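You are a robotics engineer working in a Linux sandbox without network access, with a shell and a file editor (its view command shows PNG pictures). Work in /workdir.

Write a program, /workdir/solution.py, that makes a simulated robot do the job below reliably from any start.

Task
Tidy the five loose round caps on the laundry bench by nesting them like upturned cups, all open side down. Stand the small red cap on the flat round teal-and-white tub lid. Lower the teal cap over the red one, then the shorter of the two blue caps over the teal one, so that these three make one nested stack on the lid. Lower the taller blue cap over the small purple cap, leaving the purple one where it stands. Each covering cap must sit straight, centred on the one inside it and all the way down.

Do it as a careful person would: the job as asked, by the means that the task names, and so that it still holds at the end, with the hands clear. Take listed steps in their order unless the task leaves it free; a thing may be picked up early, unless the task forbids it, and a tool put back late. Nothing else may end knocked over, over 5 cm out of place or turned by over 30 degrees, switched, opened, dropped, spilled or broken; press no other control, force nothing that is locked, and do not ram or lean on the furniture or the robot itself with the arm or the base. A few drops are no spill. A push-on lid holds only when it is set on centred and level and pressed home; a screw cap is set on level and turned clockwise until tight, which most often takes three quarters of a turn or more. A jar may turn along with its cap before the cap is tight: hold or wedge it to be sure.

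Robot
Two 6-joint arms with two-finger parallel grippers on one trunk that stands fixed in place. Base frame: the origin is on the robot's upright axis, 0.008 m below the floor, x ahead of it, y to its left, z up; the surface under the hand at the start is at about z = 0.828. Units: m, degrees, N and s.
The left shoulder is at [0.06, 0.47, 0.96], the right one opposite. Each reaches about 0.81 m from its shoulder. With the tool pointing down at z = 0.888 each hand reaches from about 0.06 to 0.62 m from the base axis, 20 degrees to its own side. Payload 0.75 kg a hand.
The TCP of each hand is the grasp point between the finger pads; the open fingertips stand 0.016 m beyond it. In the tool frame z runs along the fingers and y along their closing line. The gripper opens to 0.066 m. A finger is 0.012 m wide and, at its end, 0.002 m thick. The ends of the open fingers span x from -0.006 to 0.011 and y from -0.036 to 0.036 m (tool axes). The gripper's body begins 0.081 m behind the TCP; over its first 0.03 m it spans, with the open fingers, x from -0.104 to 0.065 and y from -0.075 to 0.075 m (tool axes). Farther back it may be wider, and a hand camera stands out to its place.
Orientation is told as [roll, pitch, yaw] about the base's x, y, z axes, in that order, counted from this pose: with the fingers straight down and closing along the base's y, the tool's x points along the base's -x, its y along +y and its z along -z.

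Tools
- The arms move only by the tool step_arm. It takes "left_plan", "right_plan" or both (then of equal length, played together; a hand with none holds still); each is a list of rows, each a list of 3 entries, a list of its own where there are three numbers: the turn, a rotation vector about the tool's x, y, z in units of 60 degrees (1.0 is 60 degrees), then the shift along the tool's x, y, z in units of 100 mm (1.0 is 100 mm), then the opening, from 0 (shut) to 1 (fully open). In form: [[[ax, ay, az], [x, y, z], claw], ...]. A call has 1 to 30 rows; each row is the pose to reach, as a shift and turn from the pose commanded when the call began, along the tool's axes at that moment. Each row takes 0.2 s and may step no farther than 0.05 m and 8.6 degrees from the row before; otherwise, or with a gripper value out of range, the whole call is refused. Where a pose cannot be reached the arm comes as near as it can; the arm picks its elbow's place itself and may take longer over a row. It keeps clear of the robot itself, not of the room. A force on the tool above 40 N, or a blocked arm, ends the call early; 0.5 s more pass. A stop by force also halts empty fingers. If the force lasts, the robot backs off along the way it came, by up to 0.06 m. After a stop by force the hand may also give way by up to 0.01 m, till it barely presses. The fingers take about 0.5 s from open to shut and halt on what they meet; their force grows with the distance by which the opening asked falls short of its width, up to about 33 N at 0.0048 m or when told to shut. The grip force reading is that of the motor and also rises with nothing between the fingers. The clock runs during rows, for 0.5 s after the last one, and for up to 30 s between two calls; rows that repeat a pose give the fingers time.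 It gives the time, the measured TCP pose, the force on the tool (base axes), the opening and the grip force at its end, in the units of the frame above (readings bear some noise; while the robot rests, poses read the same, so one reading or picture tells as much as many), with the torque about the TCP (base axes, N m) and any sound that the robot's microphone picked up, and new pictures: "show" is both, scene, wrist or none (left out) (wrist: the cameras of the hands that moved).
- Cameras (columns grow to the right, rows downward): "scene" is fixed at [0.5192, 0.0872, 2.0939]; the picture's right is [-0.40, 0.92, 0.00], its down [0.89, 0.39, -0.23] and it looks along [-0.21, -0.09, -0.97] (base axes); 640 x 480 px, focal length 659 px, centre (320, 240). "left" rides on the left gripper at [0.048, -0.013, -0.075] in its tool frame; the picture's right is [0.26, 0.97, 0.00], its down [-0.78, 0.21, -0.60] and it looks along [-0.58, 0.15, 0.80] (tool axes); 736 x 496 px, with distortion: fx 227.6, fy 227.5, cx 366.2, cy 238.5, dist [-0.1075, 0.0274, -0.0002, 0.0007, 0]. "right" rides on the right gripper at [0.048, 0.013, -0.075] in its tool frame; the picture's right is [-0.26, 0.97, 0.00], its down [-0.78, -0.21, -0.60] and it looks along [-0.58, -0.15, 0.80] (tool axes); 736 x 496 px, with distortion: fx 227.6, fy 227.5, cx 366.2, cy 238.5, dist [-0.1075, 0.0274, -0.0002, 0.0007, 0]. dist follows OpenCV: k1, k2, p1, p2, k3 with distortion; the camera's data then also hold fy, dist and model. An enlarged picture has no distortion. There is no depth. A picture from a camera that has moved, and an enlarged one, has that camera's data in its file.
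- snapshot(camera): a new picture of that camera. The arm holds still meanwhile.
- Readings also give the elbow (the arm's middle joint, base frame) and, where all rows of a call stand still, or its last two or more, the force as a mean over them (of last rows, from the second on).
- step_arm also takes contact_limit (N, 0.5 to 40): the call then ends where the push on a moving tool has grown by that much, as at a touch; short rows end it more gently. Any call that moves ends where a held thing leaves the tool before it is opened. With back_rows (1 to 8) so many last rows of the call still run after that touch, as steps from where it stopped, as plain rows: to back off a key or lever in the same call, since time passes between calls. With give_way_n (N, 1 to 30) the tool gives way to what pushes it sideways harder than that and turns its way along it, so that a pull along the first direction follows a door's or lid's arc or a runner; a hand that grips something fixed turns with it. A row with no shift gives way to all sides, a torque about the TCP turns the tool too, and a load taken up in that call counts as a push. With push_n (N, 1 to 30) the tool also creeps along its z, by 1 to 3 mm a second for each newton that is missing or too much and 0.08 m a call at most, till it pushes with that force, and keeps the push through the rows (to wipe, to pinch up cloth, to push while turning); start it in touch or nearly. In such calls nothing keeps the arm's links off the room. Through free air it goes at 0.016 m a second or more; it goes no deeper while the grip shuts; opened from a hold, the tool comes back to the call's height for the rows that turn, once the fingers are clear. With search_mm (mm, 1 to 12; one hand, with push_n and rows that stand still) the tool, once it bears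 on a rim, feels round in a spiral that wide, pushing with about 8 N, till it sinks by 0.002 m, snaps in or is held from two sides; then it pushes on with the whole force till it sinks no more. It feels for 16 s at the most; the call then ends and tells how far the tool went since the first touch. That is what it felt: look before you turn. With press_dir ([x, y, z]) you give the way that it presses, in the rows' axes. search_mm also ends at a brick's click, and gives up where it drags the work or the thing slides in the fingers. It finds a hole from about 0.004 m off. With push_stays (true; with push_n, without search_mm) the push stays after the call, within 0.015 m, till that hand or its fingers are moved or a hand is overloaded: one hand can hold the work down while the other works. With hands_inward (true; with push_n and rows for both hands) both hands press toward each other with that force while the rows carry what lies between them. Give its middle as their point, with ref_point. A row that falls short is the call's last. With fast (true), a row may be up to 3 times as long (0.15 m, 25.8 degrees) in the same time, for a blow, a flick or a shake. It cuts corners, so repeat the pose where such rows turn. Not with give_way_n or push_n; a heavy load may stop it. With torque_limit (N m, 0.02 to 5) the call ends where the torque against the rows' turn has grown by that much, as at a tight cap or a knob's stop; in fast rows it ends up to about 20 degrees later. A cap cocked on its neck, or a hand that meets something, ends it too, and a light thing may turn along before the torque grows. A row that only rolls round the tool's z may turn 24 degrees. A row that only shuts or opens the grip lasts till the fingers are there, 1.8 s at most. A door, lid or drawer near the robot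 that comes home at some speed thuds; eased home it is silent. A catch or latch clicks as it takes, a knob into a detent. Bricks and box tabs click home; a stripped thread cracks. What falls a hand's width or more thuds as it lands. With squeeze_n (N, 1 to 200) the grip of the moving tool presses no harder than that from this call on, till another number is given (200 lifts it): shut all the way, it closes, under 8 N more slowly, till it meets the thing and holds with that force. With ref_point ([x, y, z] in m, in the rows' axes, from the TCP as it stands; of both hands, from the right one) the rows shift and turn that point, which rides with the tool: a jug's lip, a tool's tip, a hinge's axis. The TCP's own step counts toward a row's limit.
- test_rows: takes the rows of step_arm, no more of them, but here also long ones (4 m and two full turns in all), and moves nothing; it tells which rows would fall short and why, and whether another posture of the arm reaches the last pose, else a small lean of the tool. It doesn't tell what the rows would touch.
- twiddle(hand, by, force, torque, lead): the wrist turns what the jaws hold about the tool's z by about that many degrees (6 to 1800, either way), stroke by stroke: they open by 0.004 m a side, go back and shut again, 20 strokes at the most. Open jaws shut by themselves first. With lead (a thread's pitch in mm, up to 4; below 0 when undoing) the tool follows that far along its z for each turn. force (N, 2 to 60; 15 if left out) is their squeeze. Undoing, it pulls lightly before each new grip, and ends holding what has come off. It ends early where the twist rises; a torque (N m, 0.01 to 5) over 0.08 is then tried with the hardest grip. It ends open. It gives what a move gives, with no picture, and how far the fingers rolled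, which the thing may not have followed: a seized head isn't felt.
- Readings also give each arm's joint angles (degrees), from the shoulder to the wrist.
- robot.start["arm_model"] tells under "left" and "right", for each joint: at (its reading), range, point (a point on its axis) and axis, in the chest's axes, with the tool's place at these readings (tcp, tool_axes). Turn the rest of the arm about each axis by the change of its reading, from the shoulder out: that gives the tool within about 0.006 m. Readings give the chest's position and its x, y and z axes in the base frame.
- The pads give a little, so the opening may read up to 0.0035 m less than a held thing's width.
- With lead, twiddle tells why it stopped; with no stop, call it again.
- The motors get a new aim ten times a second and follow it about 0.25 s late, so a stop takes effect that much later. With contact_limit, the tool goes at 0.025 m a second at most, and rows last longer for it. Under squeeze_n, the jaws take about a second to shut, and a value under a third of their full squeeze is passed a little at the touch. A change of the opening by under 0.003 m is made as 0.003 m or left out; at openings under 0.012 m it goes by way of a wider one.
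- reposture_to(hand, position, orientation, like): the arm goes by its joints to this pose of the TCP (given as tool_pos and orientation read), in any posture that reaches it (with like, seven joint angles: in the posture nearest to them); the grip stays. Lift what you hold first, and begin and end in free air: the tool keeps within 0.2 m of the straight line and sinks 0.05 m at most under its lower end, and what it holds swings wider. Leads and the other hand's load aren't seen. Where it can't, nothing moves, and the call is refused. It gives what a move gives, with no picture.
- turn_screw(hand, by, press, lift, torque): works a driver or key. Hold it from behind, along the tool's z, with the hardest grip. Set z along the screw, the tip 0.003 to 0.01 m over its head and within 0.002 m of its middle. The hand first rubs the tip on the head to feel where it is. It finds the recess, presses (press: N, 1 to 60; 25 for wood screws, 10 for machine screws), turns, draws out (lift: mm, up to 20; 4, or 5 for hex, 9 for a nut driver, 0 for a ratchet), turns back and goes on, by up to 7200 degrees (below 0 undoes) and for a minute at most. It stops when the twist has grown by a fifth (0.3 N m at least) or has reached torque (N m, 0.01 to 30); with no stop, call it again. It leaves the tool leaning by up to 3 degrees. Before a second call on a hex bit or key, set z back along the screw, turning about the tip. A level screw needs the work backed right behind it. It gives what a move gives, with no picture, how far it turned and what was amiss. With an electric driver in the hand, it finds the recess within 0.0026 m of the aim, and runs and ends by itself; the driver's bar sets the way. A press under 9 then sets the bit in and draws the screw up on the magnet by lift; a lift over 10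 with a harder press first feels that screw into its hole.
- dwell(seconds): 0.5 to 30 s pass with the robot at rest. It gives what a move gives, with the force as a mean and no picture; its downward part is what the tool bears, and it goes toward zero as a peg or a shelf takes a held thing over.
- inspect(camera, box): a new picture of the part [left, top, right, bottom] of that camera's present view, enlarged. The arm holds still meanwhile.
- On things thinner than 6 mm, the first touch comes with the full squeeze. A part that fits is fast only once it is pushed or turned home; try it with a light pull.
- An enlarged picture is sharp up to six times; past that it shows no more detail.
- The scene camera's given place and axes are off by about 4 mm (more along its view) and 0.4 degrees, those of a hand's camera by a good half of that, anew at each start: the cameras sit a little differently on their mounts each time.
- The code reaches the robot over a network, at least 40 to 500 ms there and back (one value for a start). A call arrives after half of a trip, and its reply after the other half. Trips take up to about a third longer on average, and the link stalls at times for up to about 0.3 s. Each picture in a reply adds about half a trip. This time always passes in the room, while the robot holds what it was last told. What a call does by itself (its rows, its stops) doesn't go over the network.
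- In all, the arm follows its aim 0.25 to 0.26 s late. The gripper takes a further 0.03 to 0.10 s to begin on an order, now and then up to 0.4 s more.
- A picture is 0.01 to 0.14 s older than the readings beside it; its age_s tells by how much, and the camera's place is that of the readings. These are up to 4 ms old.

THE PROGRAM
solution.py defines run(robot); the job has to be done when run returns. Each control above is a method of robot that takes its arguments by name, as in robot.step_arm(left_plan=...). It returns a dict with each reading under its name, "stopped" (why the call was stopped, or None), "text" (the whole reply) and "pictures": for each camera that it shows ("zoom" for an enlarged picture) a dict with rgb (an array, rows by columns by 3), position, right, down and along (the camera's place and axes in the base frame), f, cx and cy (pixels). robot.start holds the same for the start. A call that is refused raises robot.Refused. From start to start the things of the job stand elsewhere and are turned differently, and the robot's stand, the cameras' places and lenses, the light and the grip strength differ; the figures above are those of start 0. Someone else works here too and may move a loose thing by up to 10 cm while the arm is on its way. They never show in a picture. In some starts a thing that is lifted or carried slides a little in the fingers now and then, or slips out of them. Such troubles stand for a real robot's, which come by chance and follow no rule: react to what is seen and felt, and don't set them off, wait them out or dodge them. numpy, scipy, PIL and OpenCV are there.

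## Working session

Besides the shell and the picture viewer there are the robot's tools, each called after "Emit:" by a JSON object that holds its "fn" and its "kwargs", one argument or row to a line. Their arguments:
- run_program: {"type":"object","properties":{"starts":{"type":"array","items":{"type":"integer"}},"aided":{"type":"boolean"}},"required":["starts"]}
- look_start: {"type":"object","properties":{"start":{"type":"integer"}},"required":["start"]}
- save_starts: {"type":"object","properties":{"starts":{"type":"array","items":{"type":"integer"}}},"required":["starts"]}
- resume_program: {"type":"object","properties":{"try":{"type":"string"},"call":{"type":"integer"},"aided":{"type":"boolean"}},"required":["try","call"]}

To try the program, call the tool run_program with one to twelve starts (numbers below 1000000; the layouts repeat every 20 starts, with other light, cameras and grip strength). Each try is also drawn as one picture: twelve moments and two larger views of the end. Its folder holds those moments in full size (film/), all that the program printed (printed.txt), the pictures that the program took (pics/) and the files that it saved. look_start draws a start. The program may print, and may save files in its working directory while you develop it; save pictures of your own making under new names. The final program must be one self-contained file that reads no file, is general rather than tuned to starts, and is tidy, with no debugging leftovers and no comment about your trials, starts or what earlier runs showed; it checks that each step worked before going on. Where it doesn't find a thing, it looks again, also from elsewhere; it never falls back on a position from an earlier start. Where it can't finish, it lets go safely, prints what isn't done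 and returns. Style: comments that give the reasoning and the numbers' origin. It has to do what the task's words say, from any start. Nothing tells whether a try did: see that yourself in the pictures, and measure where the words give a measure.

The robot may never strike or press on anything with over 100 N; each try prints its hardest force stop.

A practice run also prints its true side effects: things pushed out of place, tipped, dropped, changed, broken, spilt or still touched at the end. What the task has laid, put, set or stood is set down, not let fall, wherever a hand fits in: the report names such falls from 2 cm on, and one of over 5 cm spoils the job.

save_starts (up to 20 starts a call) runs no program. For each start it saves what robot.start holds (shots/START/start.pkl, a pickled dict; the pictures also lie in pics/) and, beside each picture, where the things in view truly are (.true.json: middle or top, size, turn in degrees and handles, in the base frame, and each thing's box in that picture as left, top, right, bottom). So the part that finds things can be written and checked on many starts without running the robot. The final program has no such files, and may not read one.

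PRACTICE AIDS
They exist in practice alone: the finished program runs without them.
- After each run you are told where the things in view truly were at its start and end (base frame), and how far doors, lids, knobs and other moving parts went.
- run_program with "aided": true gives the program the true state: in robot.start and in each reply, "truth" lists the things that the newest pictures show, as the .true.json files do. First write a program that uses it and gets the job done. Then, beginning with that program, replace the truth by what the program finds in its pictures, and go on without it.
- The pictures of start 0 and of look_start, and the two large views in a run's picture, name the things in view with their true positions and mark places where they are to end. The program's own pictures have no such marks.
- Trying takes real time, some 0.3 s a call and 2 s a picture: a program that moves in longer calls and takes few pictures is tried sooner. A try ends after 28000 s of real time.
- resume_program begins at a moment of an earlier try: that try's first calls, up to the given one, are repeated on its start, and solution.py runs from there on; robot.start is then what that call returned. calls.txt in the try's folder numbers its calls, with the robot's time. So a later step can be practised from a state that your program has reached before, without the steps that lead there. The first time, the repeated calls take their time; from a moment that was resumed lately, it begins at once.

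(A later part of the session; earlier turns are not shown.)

View /workdir/pics/a.png

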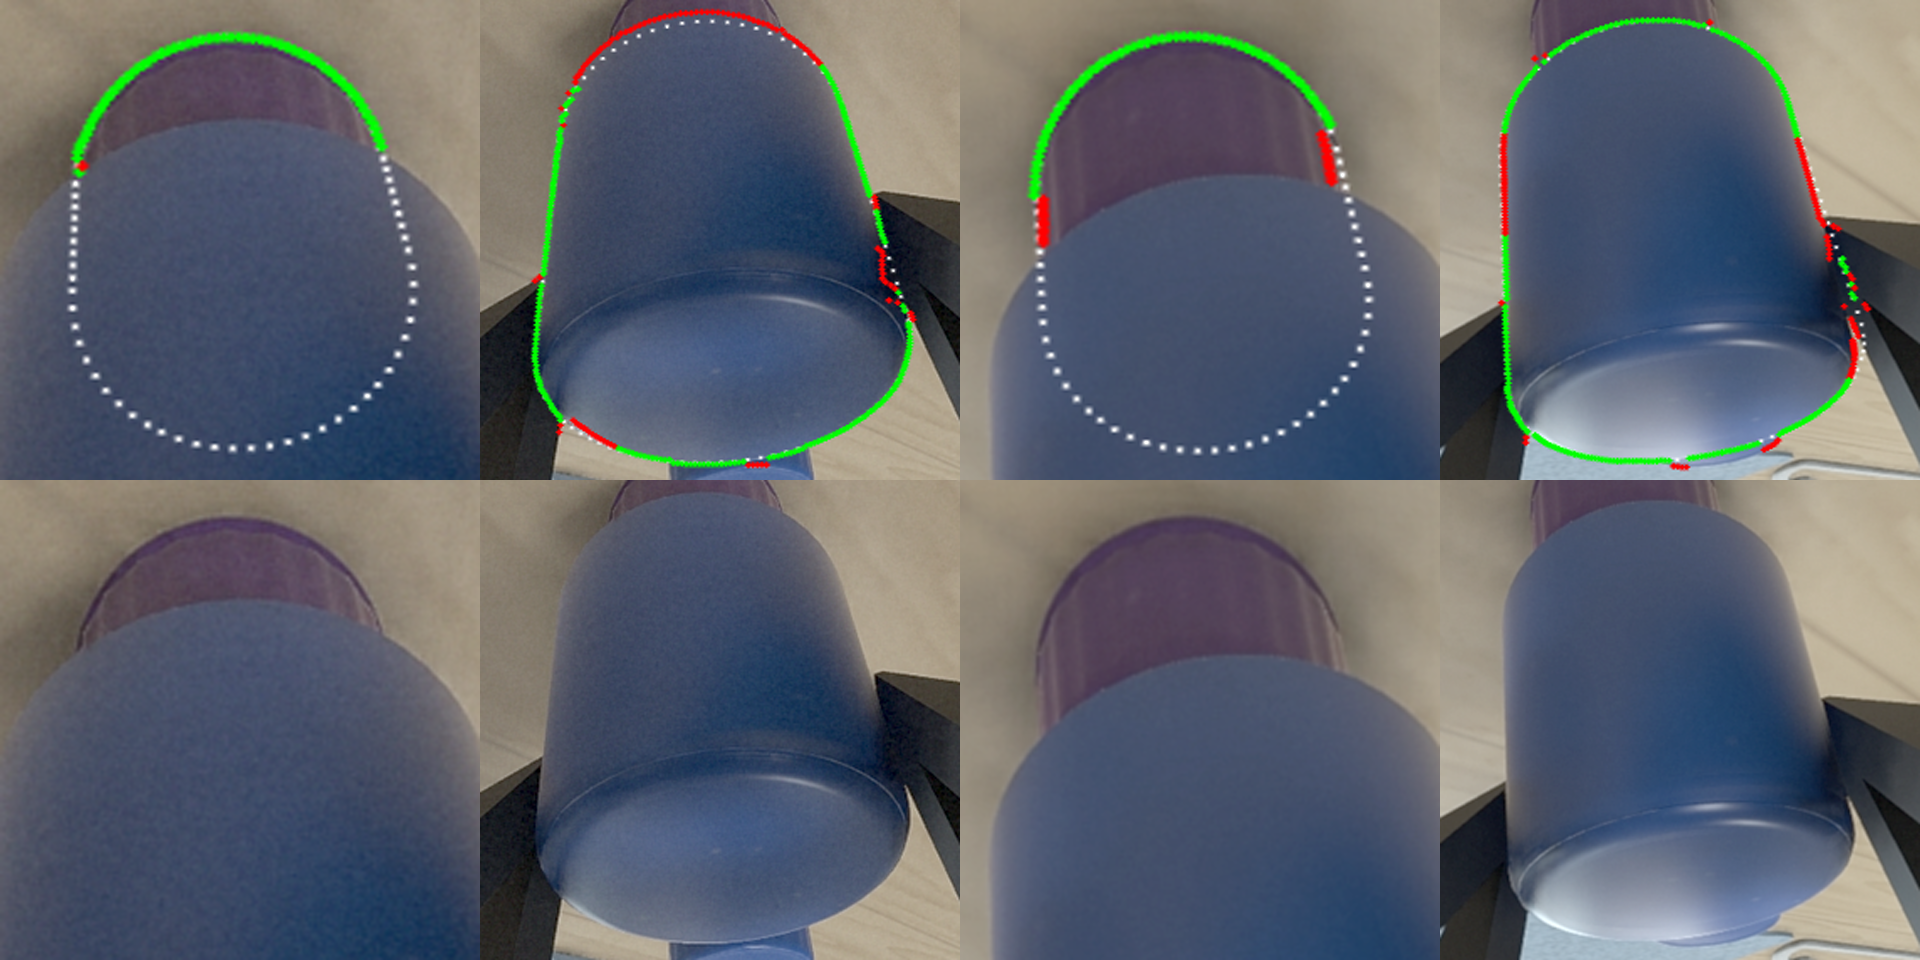

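```bash
cd /workdir && wc -l dev/main.py && sed -n 1,420p dev/main.py
```

```text
994 dev/main.py
"""Nest the five caps: red, teal and short blue on the tub lid, tall blue over purple.

The scene camera gives a map of the bench and checks every finished step.  The arm's
readings are off by millimetres and degrees, while the tightest pair of caps leaves
about 2 mm all round, so all fine work is steered by the hand's own camera, in which
fingers, held cap and target are measured against one another.  The hand leans
outward: that is what lets it reach the lid, and its camera then looks in under the
held cap.

Lengths are metres and joint angles degrees, except where a name or comment says mm.
"""
from collections import namedtuple

import cv2
import numpy as np
from scipy.ndimage import gaussian_filter1d, uniform_filter1d
from scipy.spatial.transform import Rotation

MM = 0.001
DEG = np.pi / 180
UP = np.array([0.0, 0.0, 1.0])
LEVEL = np.eye(3)
TOOL_DOWN = np.diag([-1.0, 1.0, -1.0])  # the tool's axes at orientation [0, 0, 0]


class Trouble(Exception):
    """A step went otherwise than planned; the bench has to be looked over afresh."""


def turn(vector):
    return Rotation.from_rotvec(vector).as_matrix()


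def turn_vector(matrix):
    return Rotation.from_matrix(matrix).as_rotvec()


def righting(axis):
    """The smallest turn that stands this axis upright."""
    return Rotation.align_vectors([UP], [axis])[0].as_matrix()


def flat(vector):
    """The horizontal length of a vector."""
    return float(np.hypot(vector[0], vector[1]))


# ---------------------------------------------------------------------------- shapes

# A convex piece of a thing.  sign is 1 where the colour lies inside its outline and -1
# where it lies outside; a piece hides the pieces of its own and of higher layers.
Part = namedtuple("Part", "points colour sign layer")
Shape = namedtuple("Shape", "radius height parts")
Pose = namedtuple("Pose", "axes foot")  # foot: the middle of the rim that it stands on


def rings(profile_mm):
    """Points on a body of revolution, from (radius, height) pairs."""
    a = np.linspace(0, 2 * np.pi, 96, endpoint=False)
    return MM * np.vstack([np.c_[r * np.cos(a), r * np.sin(a), np.full_like(a, z)]
                           for r, z in profile_mm])


def cup(foot, top, height, fillet):
    """An upturned cup with these radii at foot and top and a rounded top edge (mm)."""
    arc = np.linspace(0, np.pi / 2, 5)
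    edge = zip(top - fillet * (1 - np.cos(arc)), height - fillet * (1 - np.sin(arc)))
    return rings([(foot, 0.3), *edge])


def cap_shape(colour, foot, top, height, fillet):
    return Shape(foot * MM, height * MM, [Part(cup(foot, top, height, fillet), colour, 1, 0)])


# Sizes in mm, as measured in enlarged views from above and from the side.  The lid's
# second part is its white label.
SHAPES = {
    "lid": Shape(55 * MM, 9.6 * MM, [Part(cup(54.7, 55, 9.6, 1.9), "teal", 1, 2),
                                     Part(rings([(39.6, 8.15)]), "teal", -1, 1)]),
    "red": cap_shape("red", 17.5, 17.4, 28, 1.7),
    "teal": cap_shape("teal", 24.5, 24.4, 36, 1.7),
    "purple": cap_shape("purple", 19.5, 19.4, 24, 1.7),
    "short blue": cap_shape("blue", 28.5, 28.4, 40, 1.7),
    "tall blue": cap_shape("blue", 28, 27.3, 52, 4.1),
}
STEPS = [("red", "lid"), ("teal", "red"), ("short blue", "teal"), ("tall blue", "purple")]

# Corners of the last 20 mm of a finger, in tool axes with y counted from its tip's
# inner edge, as the hand camera shows them at different openings.
FINGERTIP = MM * np.array([(8.5, 0, 16), (-1.5, 0, 16), (8.5, 2.3, 16), (-1.5, 2.3, 16),
                           (11.6, 2.1, -4), (-8.9, 2.1, -4), (11.6, 14, -4), (-8.9, 14, -4)])
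KNUCKLE = MM * np.array([(x, y, -45) for x in (-24, 32) for y in (6, 38)])
# The underside of the gripper's body (81 mm behind the TCP, 75 mm to either side) and
# of the camera, which stands out to x = 65 mm.
BODY = MM * np.array([(35, y, z) for y in range(-75, 76, 25) for z in (-81, -111)]
                     + [(65, y, z) for y in (-25, 0, 25) for z in (-75, -95)])
PINCH = MM * np.array([2, 0, 6])  # the middle of the pads, 10 mm behind their tips


def fingers(points, opening):
    """These points of a finger on both fingers, in tool axes."""
    return [(points + [0, opening / 2, 0]) * [1, side, 1] for side in (1, -1)]


def placed(points, pose):
    return points @ pose.axes.T + pose.foot


# ---------------------------------------------------------------------------- seeing

# Middle and half width of each hue, in degrees in the plane of log colour ratios, which
# does not change with brightness.
HUES = {"red": (-3, 20), "teal": (172, 26), "blue": (222, 24), "purple": (282, 38),
        "wood": (42, 20)}
# How far an edge is sought from the expected outline in the passes of a fit.
WIDE = MM * np.array([7, 7, 5, 4, 3, 2.4, 2, 1.2, 1.2])
NARROW = MM * np.array([2.4, 2.4, 2, 1.2, 1.2])
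# The share of its outline that has to be matched for a thing to count as seen.  Glossy
# walls mirror the bench, so even a perfect fit may lack nearly half of it.
SEEN = 0.42


def camera_pose(picture):
    axes = np.c_[picture["right"], picture["down"], picture["along"]]
    return Pose(Rotation.from_matrix(axes).as_matrix(), np.array(picture["position"], float))


class View:
    """A picture with its camera.  A ray is a point of the undistorted picture at f = 1."""

    def __init__(self, picture, camera=None):
        self.axes, self.position = camera or camera_pose(picture)
        self.f = picture["f"]
        self.centre = np.array([picture["cx"], picture["cy"]]) - 0.5
        self.dist = (0, 0) if picture.get("dist") is None else picture["dist"][:2]
        rgb = cv2.GaussianBlur(picture["rgb"].astype(np.float32), (0, 0), 0.8) + 6
        self.size = np.array(rgb.shape[1::-1])
        self.root = np.sqrt(rgb)  # evens out the grain between light and shade
        r, g, b = cv2.split(np.log(rgb))
        self.chroma, self.hue = cv2.cartToPolar(r - (g + b) / 2, 0.866 * (g - b),
                                                angleInDegrees=True)
        self.tints = {}

    def tint(self, colour):
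        """How much each pixel has of this colour, from 0 to 1."""
        if colour not in self.tints:
            if colour == "dark":
                level = 2 * np.log(self.root).mean(2)
                tint = np.clip((np.percentile(level, 70) - level - 0.2) / 0.5, 0, 1)
            else:
                # A colour cast gives grey a chroma up to 0.12; the plastics have about 0.6.
                middle, half = HUES[colour]
                off = np.abs((self.hue - middle + 180) % 360 - 180)
                tint = (np.clip((half - off) / 8 + 0.5, 0, 1)
                        * np.clip((self.chroma - 0.12) / 0.5, 0, 1))
            self.tints[colour] = tint.astype(np.float32)
        return self.tints[colour]

    def rays(self, points):
        """The rays to these points, and the points' depths."""
        local = (np.atleast_2d(points) - self.position) @ self.axes
        depth = np.maximum(local[:, 2], MM)
        return local[:, :2] / depth[:, None], depth

    def pixels(self, rays):
        r2 = (rays ** 2).sum(-1, keepdims=True)
        return rays * (1 + self.dist[0] * r2 + self.dist[1] * r2 ** 2) * self.f + self.centre

    def shows(self, rays):
        at = self.pixels(rays)
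        return ((at > 1) & (at < self.size - 2)).all(-1)

    def sample(self, image, rays):
        at = self.pixels(rays).astype(np.float32)
        return cv2.remap(image, at[..., 0], at[..., 1], cv2.INTER_LINEAR,
                         borderMode=cv2.BORDER_REPLICATE)

    def hull(self, points):
        """Those points of a convex body that lie on its outline, in order."""
        points = points[self.rays(points)[1] > 8 * MM]
        if len(points) < 3:
            return points[:0]
        rays = (1000 * self.rays(points)[0]).astype(np.float32)
        return points[cv2.convexHull(rays, returnPoints=False)[:, 0]]

    def outline(self, hull):
        """A point every 0.8 mm round a hull, with the outward normals in the picture."""
        loop = np.vstack([hull, hull[:1]])
        run = np.r_[0, np.cumsum(np.linalg.norm(np.diff(loop, axis=0), axis=1))]
        at = np.arange(0, run[-1], 0.8 * MM)
        points = np.stack([np.interp(at, run, c) for c in loop.T], 1)
        rays = self.rays(points)[0]
        normals = (np.roll(rays, -1, 0) - np.roll(rays, 1, 0))[:, ::-1] * [1, -1]
        return points, normals / (np.linalg.norm(normals, axis=1, keepdims=True) + 1e-12)

    def covered(self, hull, points, margin):
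        """Which points appear inside this hull or within the margin of it."""
        if not len(hull):
            return np.zeros(len(points), bool)
        polygon = (1000 * self.rays(hull)[0]).astype(np.float32)
        rays, depth = self.rays(points)
        inside = [cv2.pointPolygonTest(polygon, ray, True) for ray in (1000 * rays).tolist()]
        return np.array(inside) / 1000 * depth > -margin

    def box(self, points, margin):
        """The part of the picture to enlarge so that it holds these points."""
        rays, depth = self.rays(points)
        at = np.clip(self.pixels(rays), 0, self.size)
        span = np.ptp(at, axis=0) + 2 * margin * self.f / np.median(depth)
        size = self.size * np.clip((span / self.size).max(), 1 / 6, 0.7)
        corner = np.clip((at.min(0) + at.max(0) - size) / 2, 0, self.size - size)
        return [int(v) for v in (*corner, *(corner + size))]


def match(view, shape, foot, within, screens=(), taken=()):
    """Slide a standing thing over its level to where its colour fills its outline best.

    The view has to be free of distortion.  Screens are bodies that may hide part of the
    thing; taken are feet to keep away from.  Gives the new foot and the contrast there:
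    1 for full colour inside and none around, 0 for no difference.
    """
    points = shape.parts[0].points
    rise = UP * shape.height / 2
    start, depth = view.rays(foot + rise)
    scale = min(1.0, depth[0] / view.f / MM)  # 1 mm a pixel is fine enough here

    def polygon(body):
        return np.int32(np.round(view.pixels(view.rays(view.hull(body))[0]) * scale))

    tint = cv2.resize(view.tint(shape.parts[0].colour), None, fx=scale, fy=scale,
                      interpolation=cv2.INTER_AREA)
    for screen in screens:
        if len(view.hull(screen)):
            cv2.fillPoly(tint, [polygon(screen)], 0.3)
    for _ in range(3):
        if not all(len(view.hull(part.points + foot)) for part in shape.parts):
            return foot, 0.0
        corners = np.clip(polygon(points + foot), -50, np.array(tint.shape[::-1]) + 50)
        origin = corners.min(0) - 5
        w, h = corners.max(0) - origin + 6
        # The wall counts half as much as the top, as it may only mirror the bench.
        areas = [(points, 0.5), (points[points[:, 2] > rise[2]], 1)]
        body = np.zeros((h, w), np.float32)
        for area, weight in areas + [(part.points, 0) for part in shape.parts[1:]]:
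            cv2.fillPoly(body, [np.int32(polygon(area + foot) - origin)], weight)
        around = cv2.dilate(body, np.ones((9, 9))) * (body == 0)
        template = body / max(body.sum(), 1) - around / max(around.sum(), 1)
        padded = cv2.copyMakeBorder(tint, h, h, w, w, cv2.BORDER_CONSTANT, value=0.3 * bool(screens))
        score = cv2.matchTemplate(padded, template, cv2.TM_CCORR)
        shifts = np.dstack(np.indices(score.shape)[::-1]) - (w, h) - origin
        rays = view.rays(foot + rise)[0] + shifts / scale / view.f
        score[np.linalg.norm(rays - start, axis=2) * depth > within] = 0
        for other in taken:
            apart = np.linalg.norm(rays - view.rays(other + rise)[0], axis=2) * depth
            score[apart < 1.5 * shape.radius] = 0
        best = np.unravel_index(score.argmax(), score.shape)
        ray = view.axes @ np.r_[rays[best], 1]
        if score[best] <= 0 or ray[2] > -0.1:
            return foot, 0.0
        foot = view.position + ray * (foot + rise - view.position)[2] / ray[2] - rise
    return foot, score[best]


def find_edges(view, part, points, normals, reach):
    """Along each normal, the sharpest step near which the part's colour ends.

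    Gives the rays to these steps, whether they stand out, and whether colour ends there.
    """
    rays, depth = view.rays(points)
    step = 0.5 * np.median(depth) / view.f
    band = max(int(1.3 * MM / step), 5) | 1
    half = int(reach / step) + 2 + 4 * band
    offsets = np.arange(-half, half + 1) * step * part.sign
    lines = rays[:, None] + normals[:, None] * (offsets / depth[:, None])[..., None]
    tint = uniform_filter1d(view.sample(view.tint(part.colour), lines), band, axis=1)
    # At a grazing angle the plastic is a mirror and loses its colour short of its edge.
    # So colour finds the edge from afar, but close by, sharpness counts for more.
    close_by = reach < 2.5 * MM
    near, *deeper = (np.roll(tint, k * band + band // 2 + 1, 1) for k in range(3))
    drop = np.maximum(near, 0.7 * np.maximum(*deeper)) - np.roll(tint, -band // 2 - 1, 1)
    slope = np.linalg.norm(
        gaussian_filter1d(view.sample(view.root, lines), 1.2, axis=1, order=1), axis=2)
    score = slope * (np.clip(drop + 0.05, 0, 0.35) + 0.3 * close_by)
    best = score[:, 4 * band:-4 * band].argmax(1) + 4 * band
    row = np.arange(len(best))
    for _ in range(2):
        best += np.argmax([slope[row, best + k] for k in (-1, 0, 1)], axis=0) - 1
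    low, peak, high = (slope[row, best + k] for k in (-1, 0, 1))
    between = np.clip(0.5 * (high - low) / np.maximum(2 * peak - low - high, 1e-9), -1, 1)
    found = rays + normals * ((offsets[best] + between * step * part.sign) / depth)[:, None]
    tinted = drop[row, best] > 0.03
    good = peak > np.where(tinted, 0.08, 0.14 if close_by else np.inf)  # grain makes 0.03
    return found, good & view.shows(found), tinted


def visible_edges(view, parts, poses, screens, reach):
    """The edges along the unhidden outlines, and for each point tried whether it is tinted."""
    hulls = [view.hull(placed(part.points, pose)) for part, pose in zip(parts, poses)]
    edges, tried = [], []
    for i, (part, pose) in enumerate(zip(parts, poses)):
        if not len(hulls[i]):
            continue
        points, normals = view.outline(hulls[i])
        free = view.shows(view.rays(points)[0])
        for j, other in enumerate(parts):
            if j != i and other.layer <= part.layer:
                free &= ~view.covered(hulls[j], points, 1.5 * MM * (other.layer < part.layer))
        for screen in screens:
            free &= ~view.covered(view.hull(screen), points, 1.5 * MM)
        if free.any():
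            points, normals = points[free], normals[free]
            found, good, tinted = find_edges(view, part, points, normals, reach)
            edges.append((i, (points[good] - pose.foot) @ pose.axes, normals[good], found[good]))
            tried.extend(tinted)
    return edges, tried


def misses(view, edges, poses):
    """How far each outline point lies from its edge, as a length at the thing."""
    out = [np.zeros(0)]
    for i, points, normals, found in edges:
        rays, depth = view.rays(placed(points, poses[i]))
        out.append(((rays - found) * normals).sum(1) * depth)
    return np.concatenate(out)


def fit(view, parts, poses_at, spread, reaches, screens=()):
    """Move the parts till their outlines lie on the picture's edges.

    poses_at(x) gives the parts' poses; x is expected to be zero within spread.  Gives x
    and the share of the outline that ends within 0.4 mm (the ribs' depth) of an edge.
    Any pattern has edges, so the share counts only as far as two fifths of it are tinted.
    """
    x = np.zeros(len(spread))
    stiffness = np.diag(np.array(spread) ** -2.0)
    for reach in reaches:
        edges, tried = visible_edges(view, parts, poses_at(x), screens, reach)
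        for scale in (reach / 2, reach / 4, reach / 6):
            miss = misses(view, edges, poses_at(x))
            slopes = np.stack([(misses(view, edges, poses_at(x + d)) - miss) / 1e-5
                               for d in 1e-5 * np.eye(len(x))], 1)
            weighted = slopes.T / (0.4 * MM * (1 + (miss / scale) ** 2)) ** 2
            x -= np.linalg.solve(weighted @ slopes + stiffness, weighted @ miss + stiffness @ x)
    close = np.abs(misses(view, edges, poses_at(x))) < 0.4 * MM
    return x, min(close.sum(), 2.5 * sum(tried)) / max(len(tried), 20)


def fit_thing(view, name, pose, shift, tilt, reaches, screens=()):
    """The pose of one thing, expected within shift (x, y, z) and tilt of this one."""
    parts = SHAPES[name].parts

    def poses_at(x):
        return [Pose(pose.axes @ turn([x[3], x[4], 0]), pose.foot + x[:3])] * len(parts)

    x, share = fit(view, parts, poses_at, [*shift, tilt, tilt], reaches, screens)
    return poses_at(x)[0], share


def fit_stack(view, name, lid, offset, shift, tilt, screens):
    """The lid's pose and the offset from its foot of the cap that stands on it."""
    cap_parts, lid_parts = SHAPES[name].parts, SHAPES["lid"].parts

    def poses_at(x):
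        below = Pose(lid.axes @ turn([x[3], x[4], 0]), lid.foot + x[:3])
        above = Pose(below.axes, placed(offset + [x[5], x[6], 0], below))
        return [above] * len(cap_parts) + [below] * len(lid_parts)

    spread = [*shift, tilt, tilt, 0.5 * MM, 0.5 * MM]
    x, share = fit(view, cap_parts + lid_parts, poses_at, spread, NARROW, screens)
    return poses_at(x)[-1], offset + [x[5], x[6], 0], share


# ---------------------------------------------------------------------------- moving

JOINTS = [0, 1, 3, 4, 5, 6]  # the third of the seven listed joints is fixed
# How far each joint's command has to lead it to keep it turning upward and downward in
# its reading (friction and sag).  The shoulder's lead grows with its load and is given
# per metre of reach.  These are typical values; each arm refines its own as it moves.
LEAD = {1: np.array([0.09, -0.4, 0.0, 0.15, 0.0, 0.2]),
        -1: np.array([-0.1, -3.7, -0.7, -0.1, -0.25, -0.2])}
LEAD_RANGE = np.array([0.15, 1.5, 0.5, 0.2, 0.3, 0.2])
STILL = np.array([0.02, 0.05, 0.05, 0.3, 0.1, 0.3])  # a joint asked for less is left alone
FAST, SLOW = 18 * MM, 2.5 * MM  # the way made in a row of 0.2 s
SQUEEZE = 8  # N: many times a cap's weight, yet little enough to leave it round


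class Arm:
    """One arm with its camera.

    tool is the TCP's place as read, with its axes corrected by bend, the tilt that the
    camera sees against the bench.  shift leads from the map to the places as read.
    """

    def __init__(self, robot, side):
        self.robot, self.side = robot, side
        model = robot.start["arm_model"][side]
        chest = np.array(robot.start["chest position"])
        self.rest = np.array(model["at"])[JOINTS]
        self.limits = np.array(model["range"])[JOINTS]
        self.pivots = np.array(model["point"])[JOINTS] + chest
        axes = np.array(model["axis"])[JOINTS]
        self.joint_axes = axes / np.linalg.norm(axes, axis=1, keepdims=True)
        self.rest_tool = Pose(Rotation.from_matrix(np.transpose(model["tool_axes"])).as_matrix(),
                              model["tcp"] + chest)
        self.shoulder = self.pivots[1]
        # Straight ahead of the shoulder the hand is out of the scene camera's and the
        # other arm's way.
        self.home = np.array([0.33, self.shoulder[1], 1.06])
        self.lead = {way: lead.copy() for way, lead in LEAD.items()}
        self.bend, self.shift = LEVEL, np.zeros(3)
        self.has_looked = False
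        self.claw = 1.0
        self.read(robot.start)
        self.command = self.joints
        camera = camera_pose(robot.start["pictures"][side])
        self.mount = Pose(self.reading.axes.T @ camera.axes,
                          (camera.foot - self.reading.foot) @ self.reading.axes)
        self.lens = View(robot.start["pictures"][side], self.mount)  # in tool axes

    @property
```

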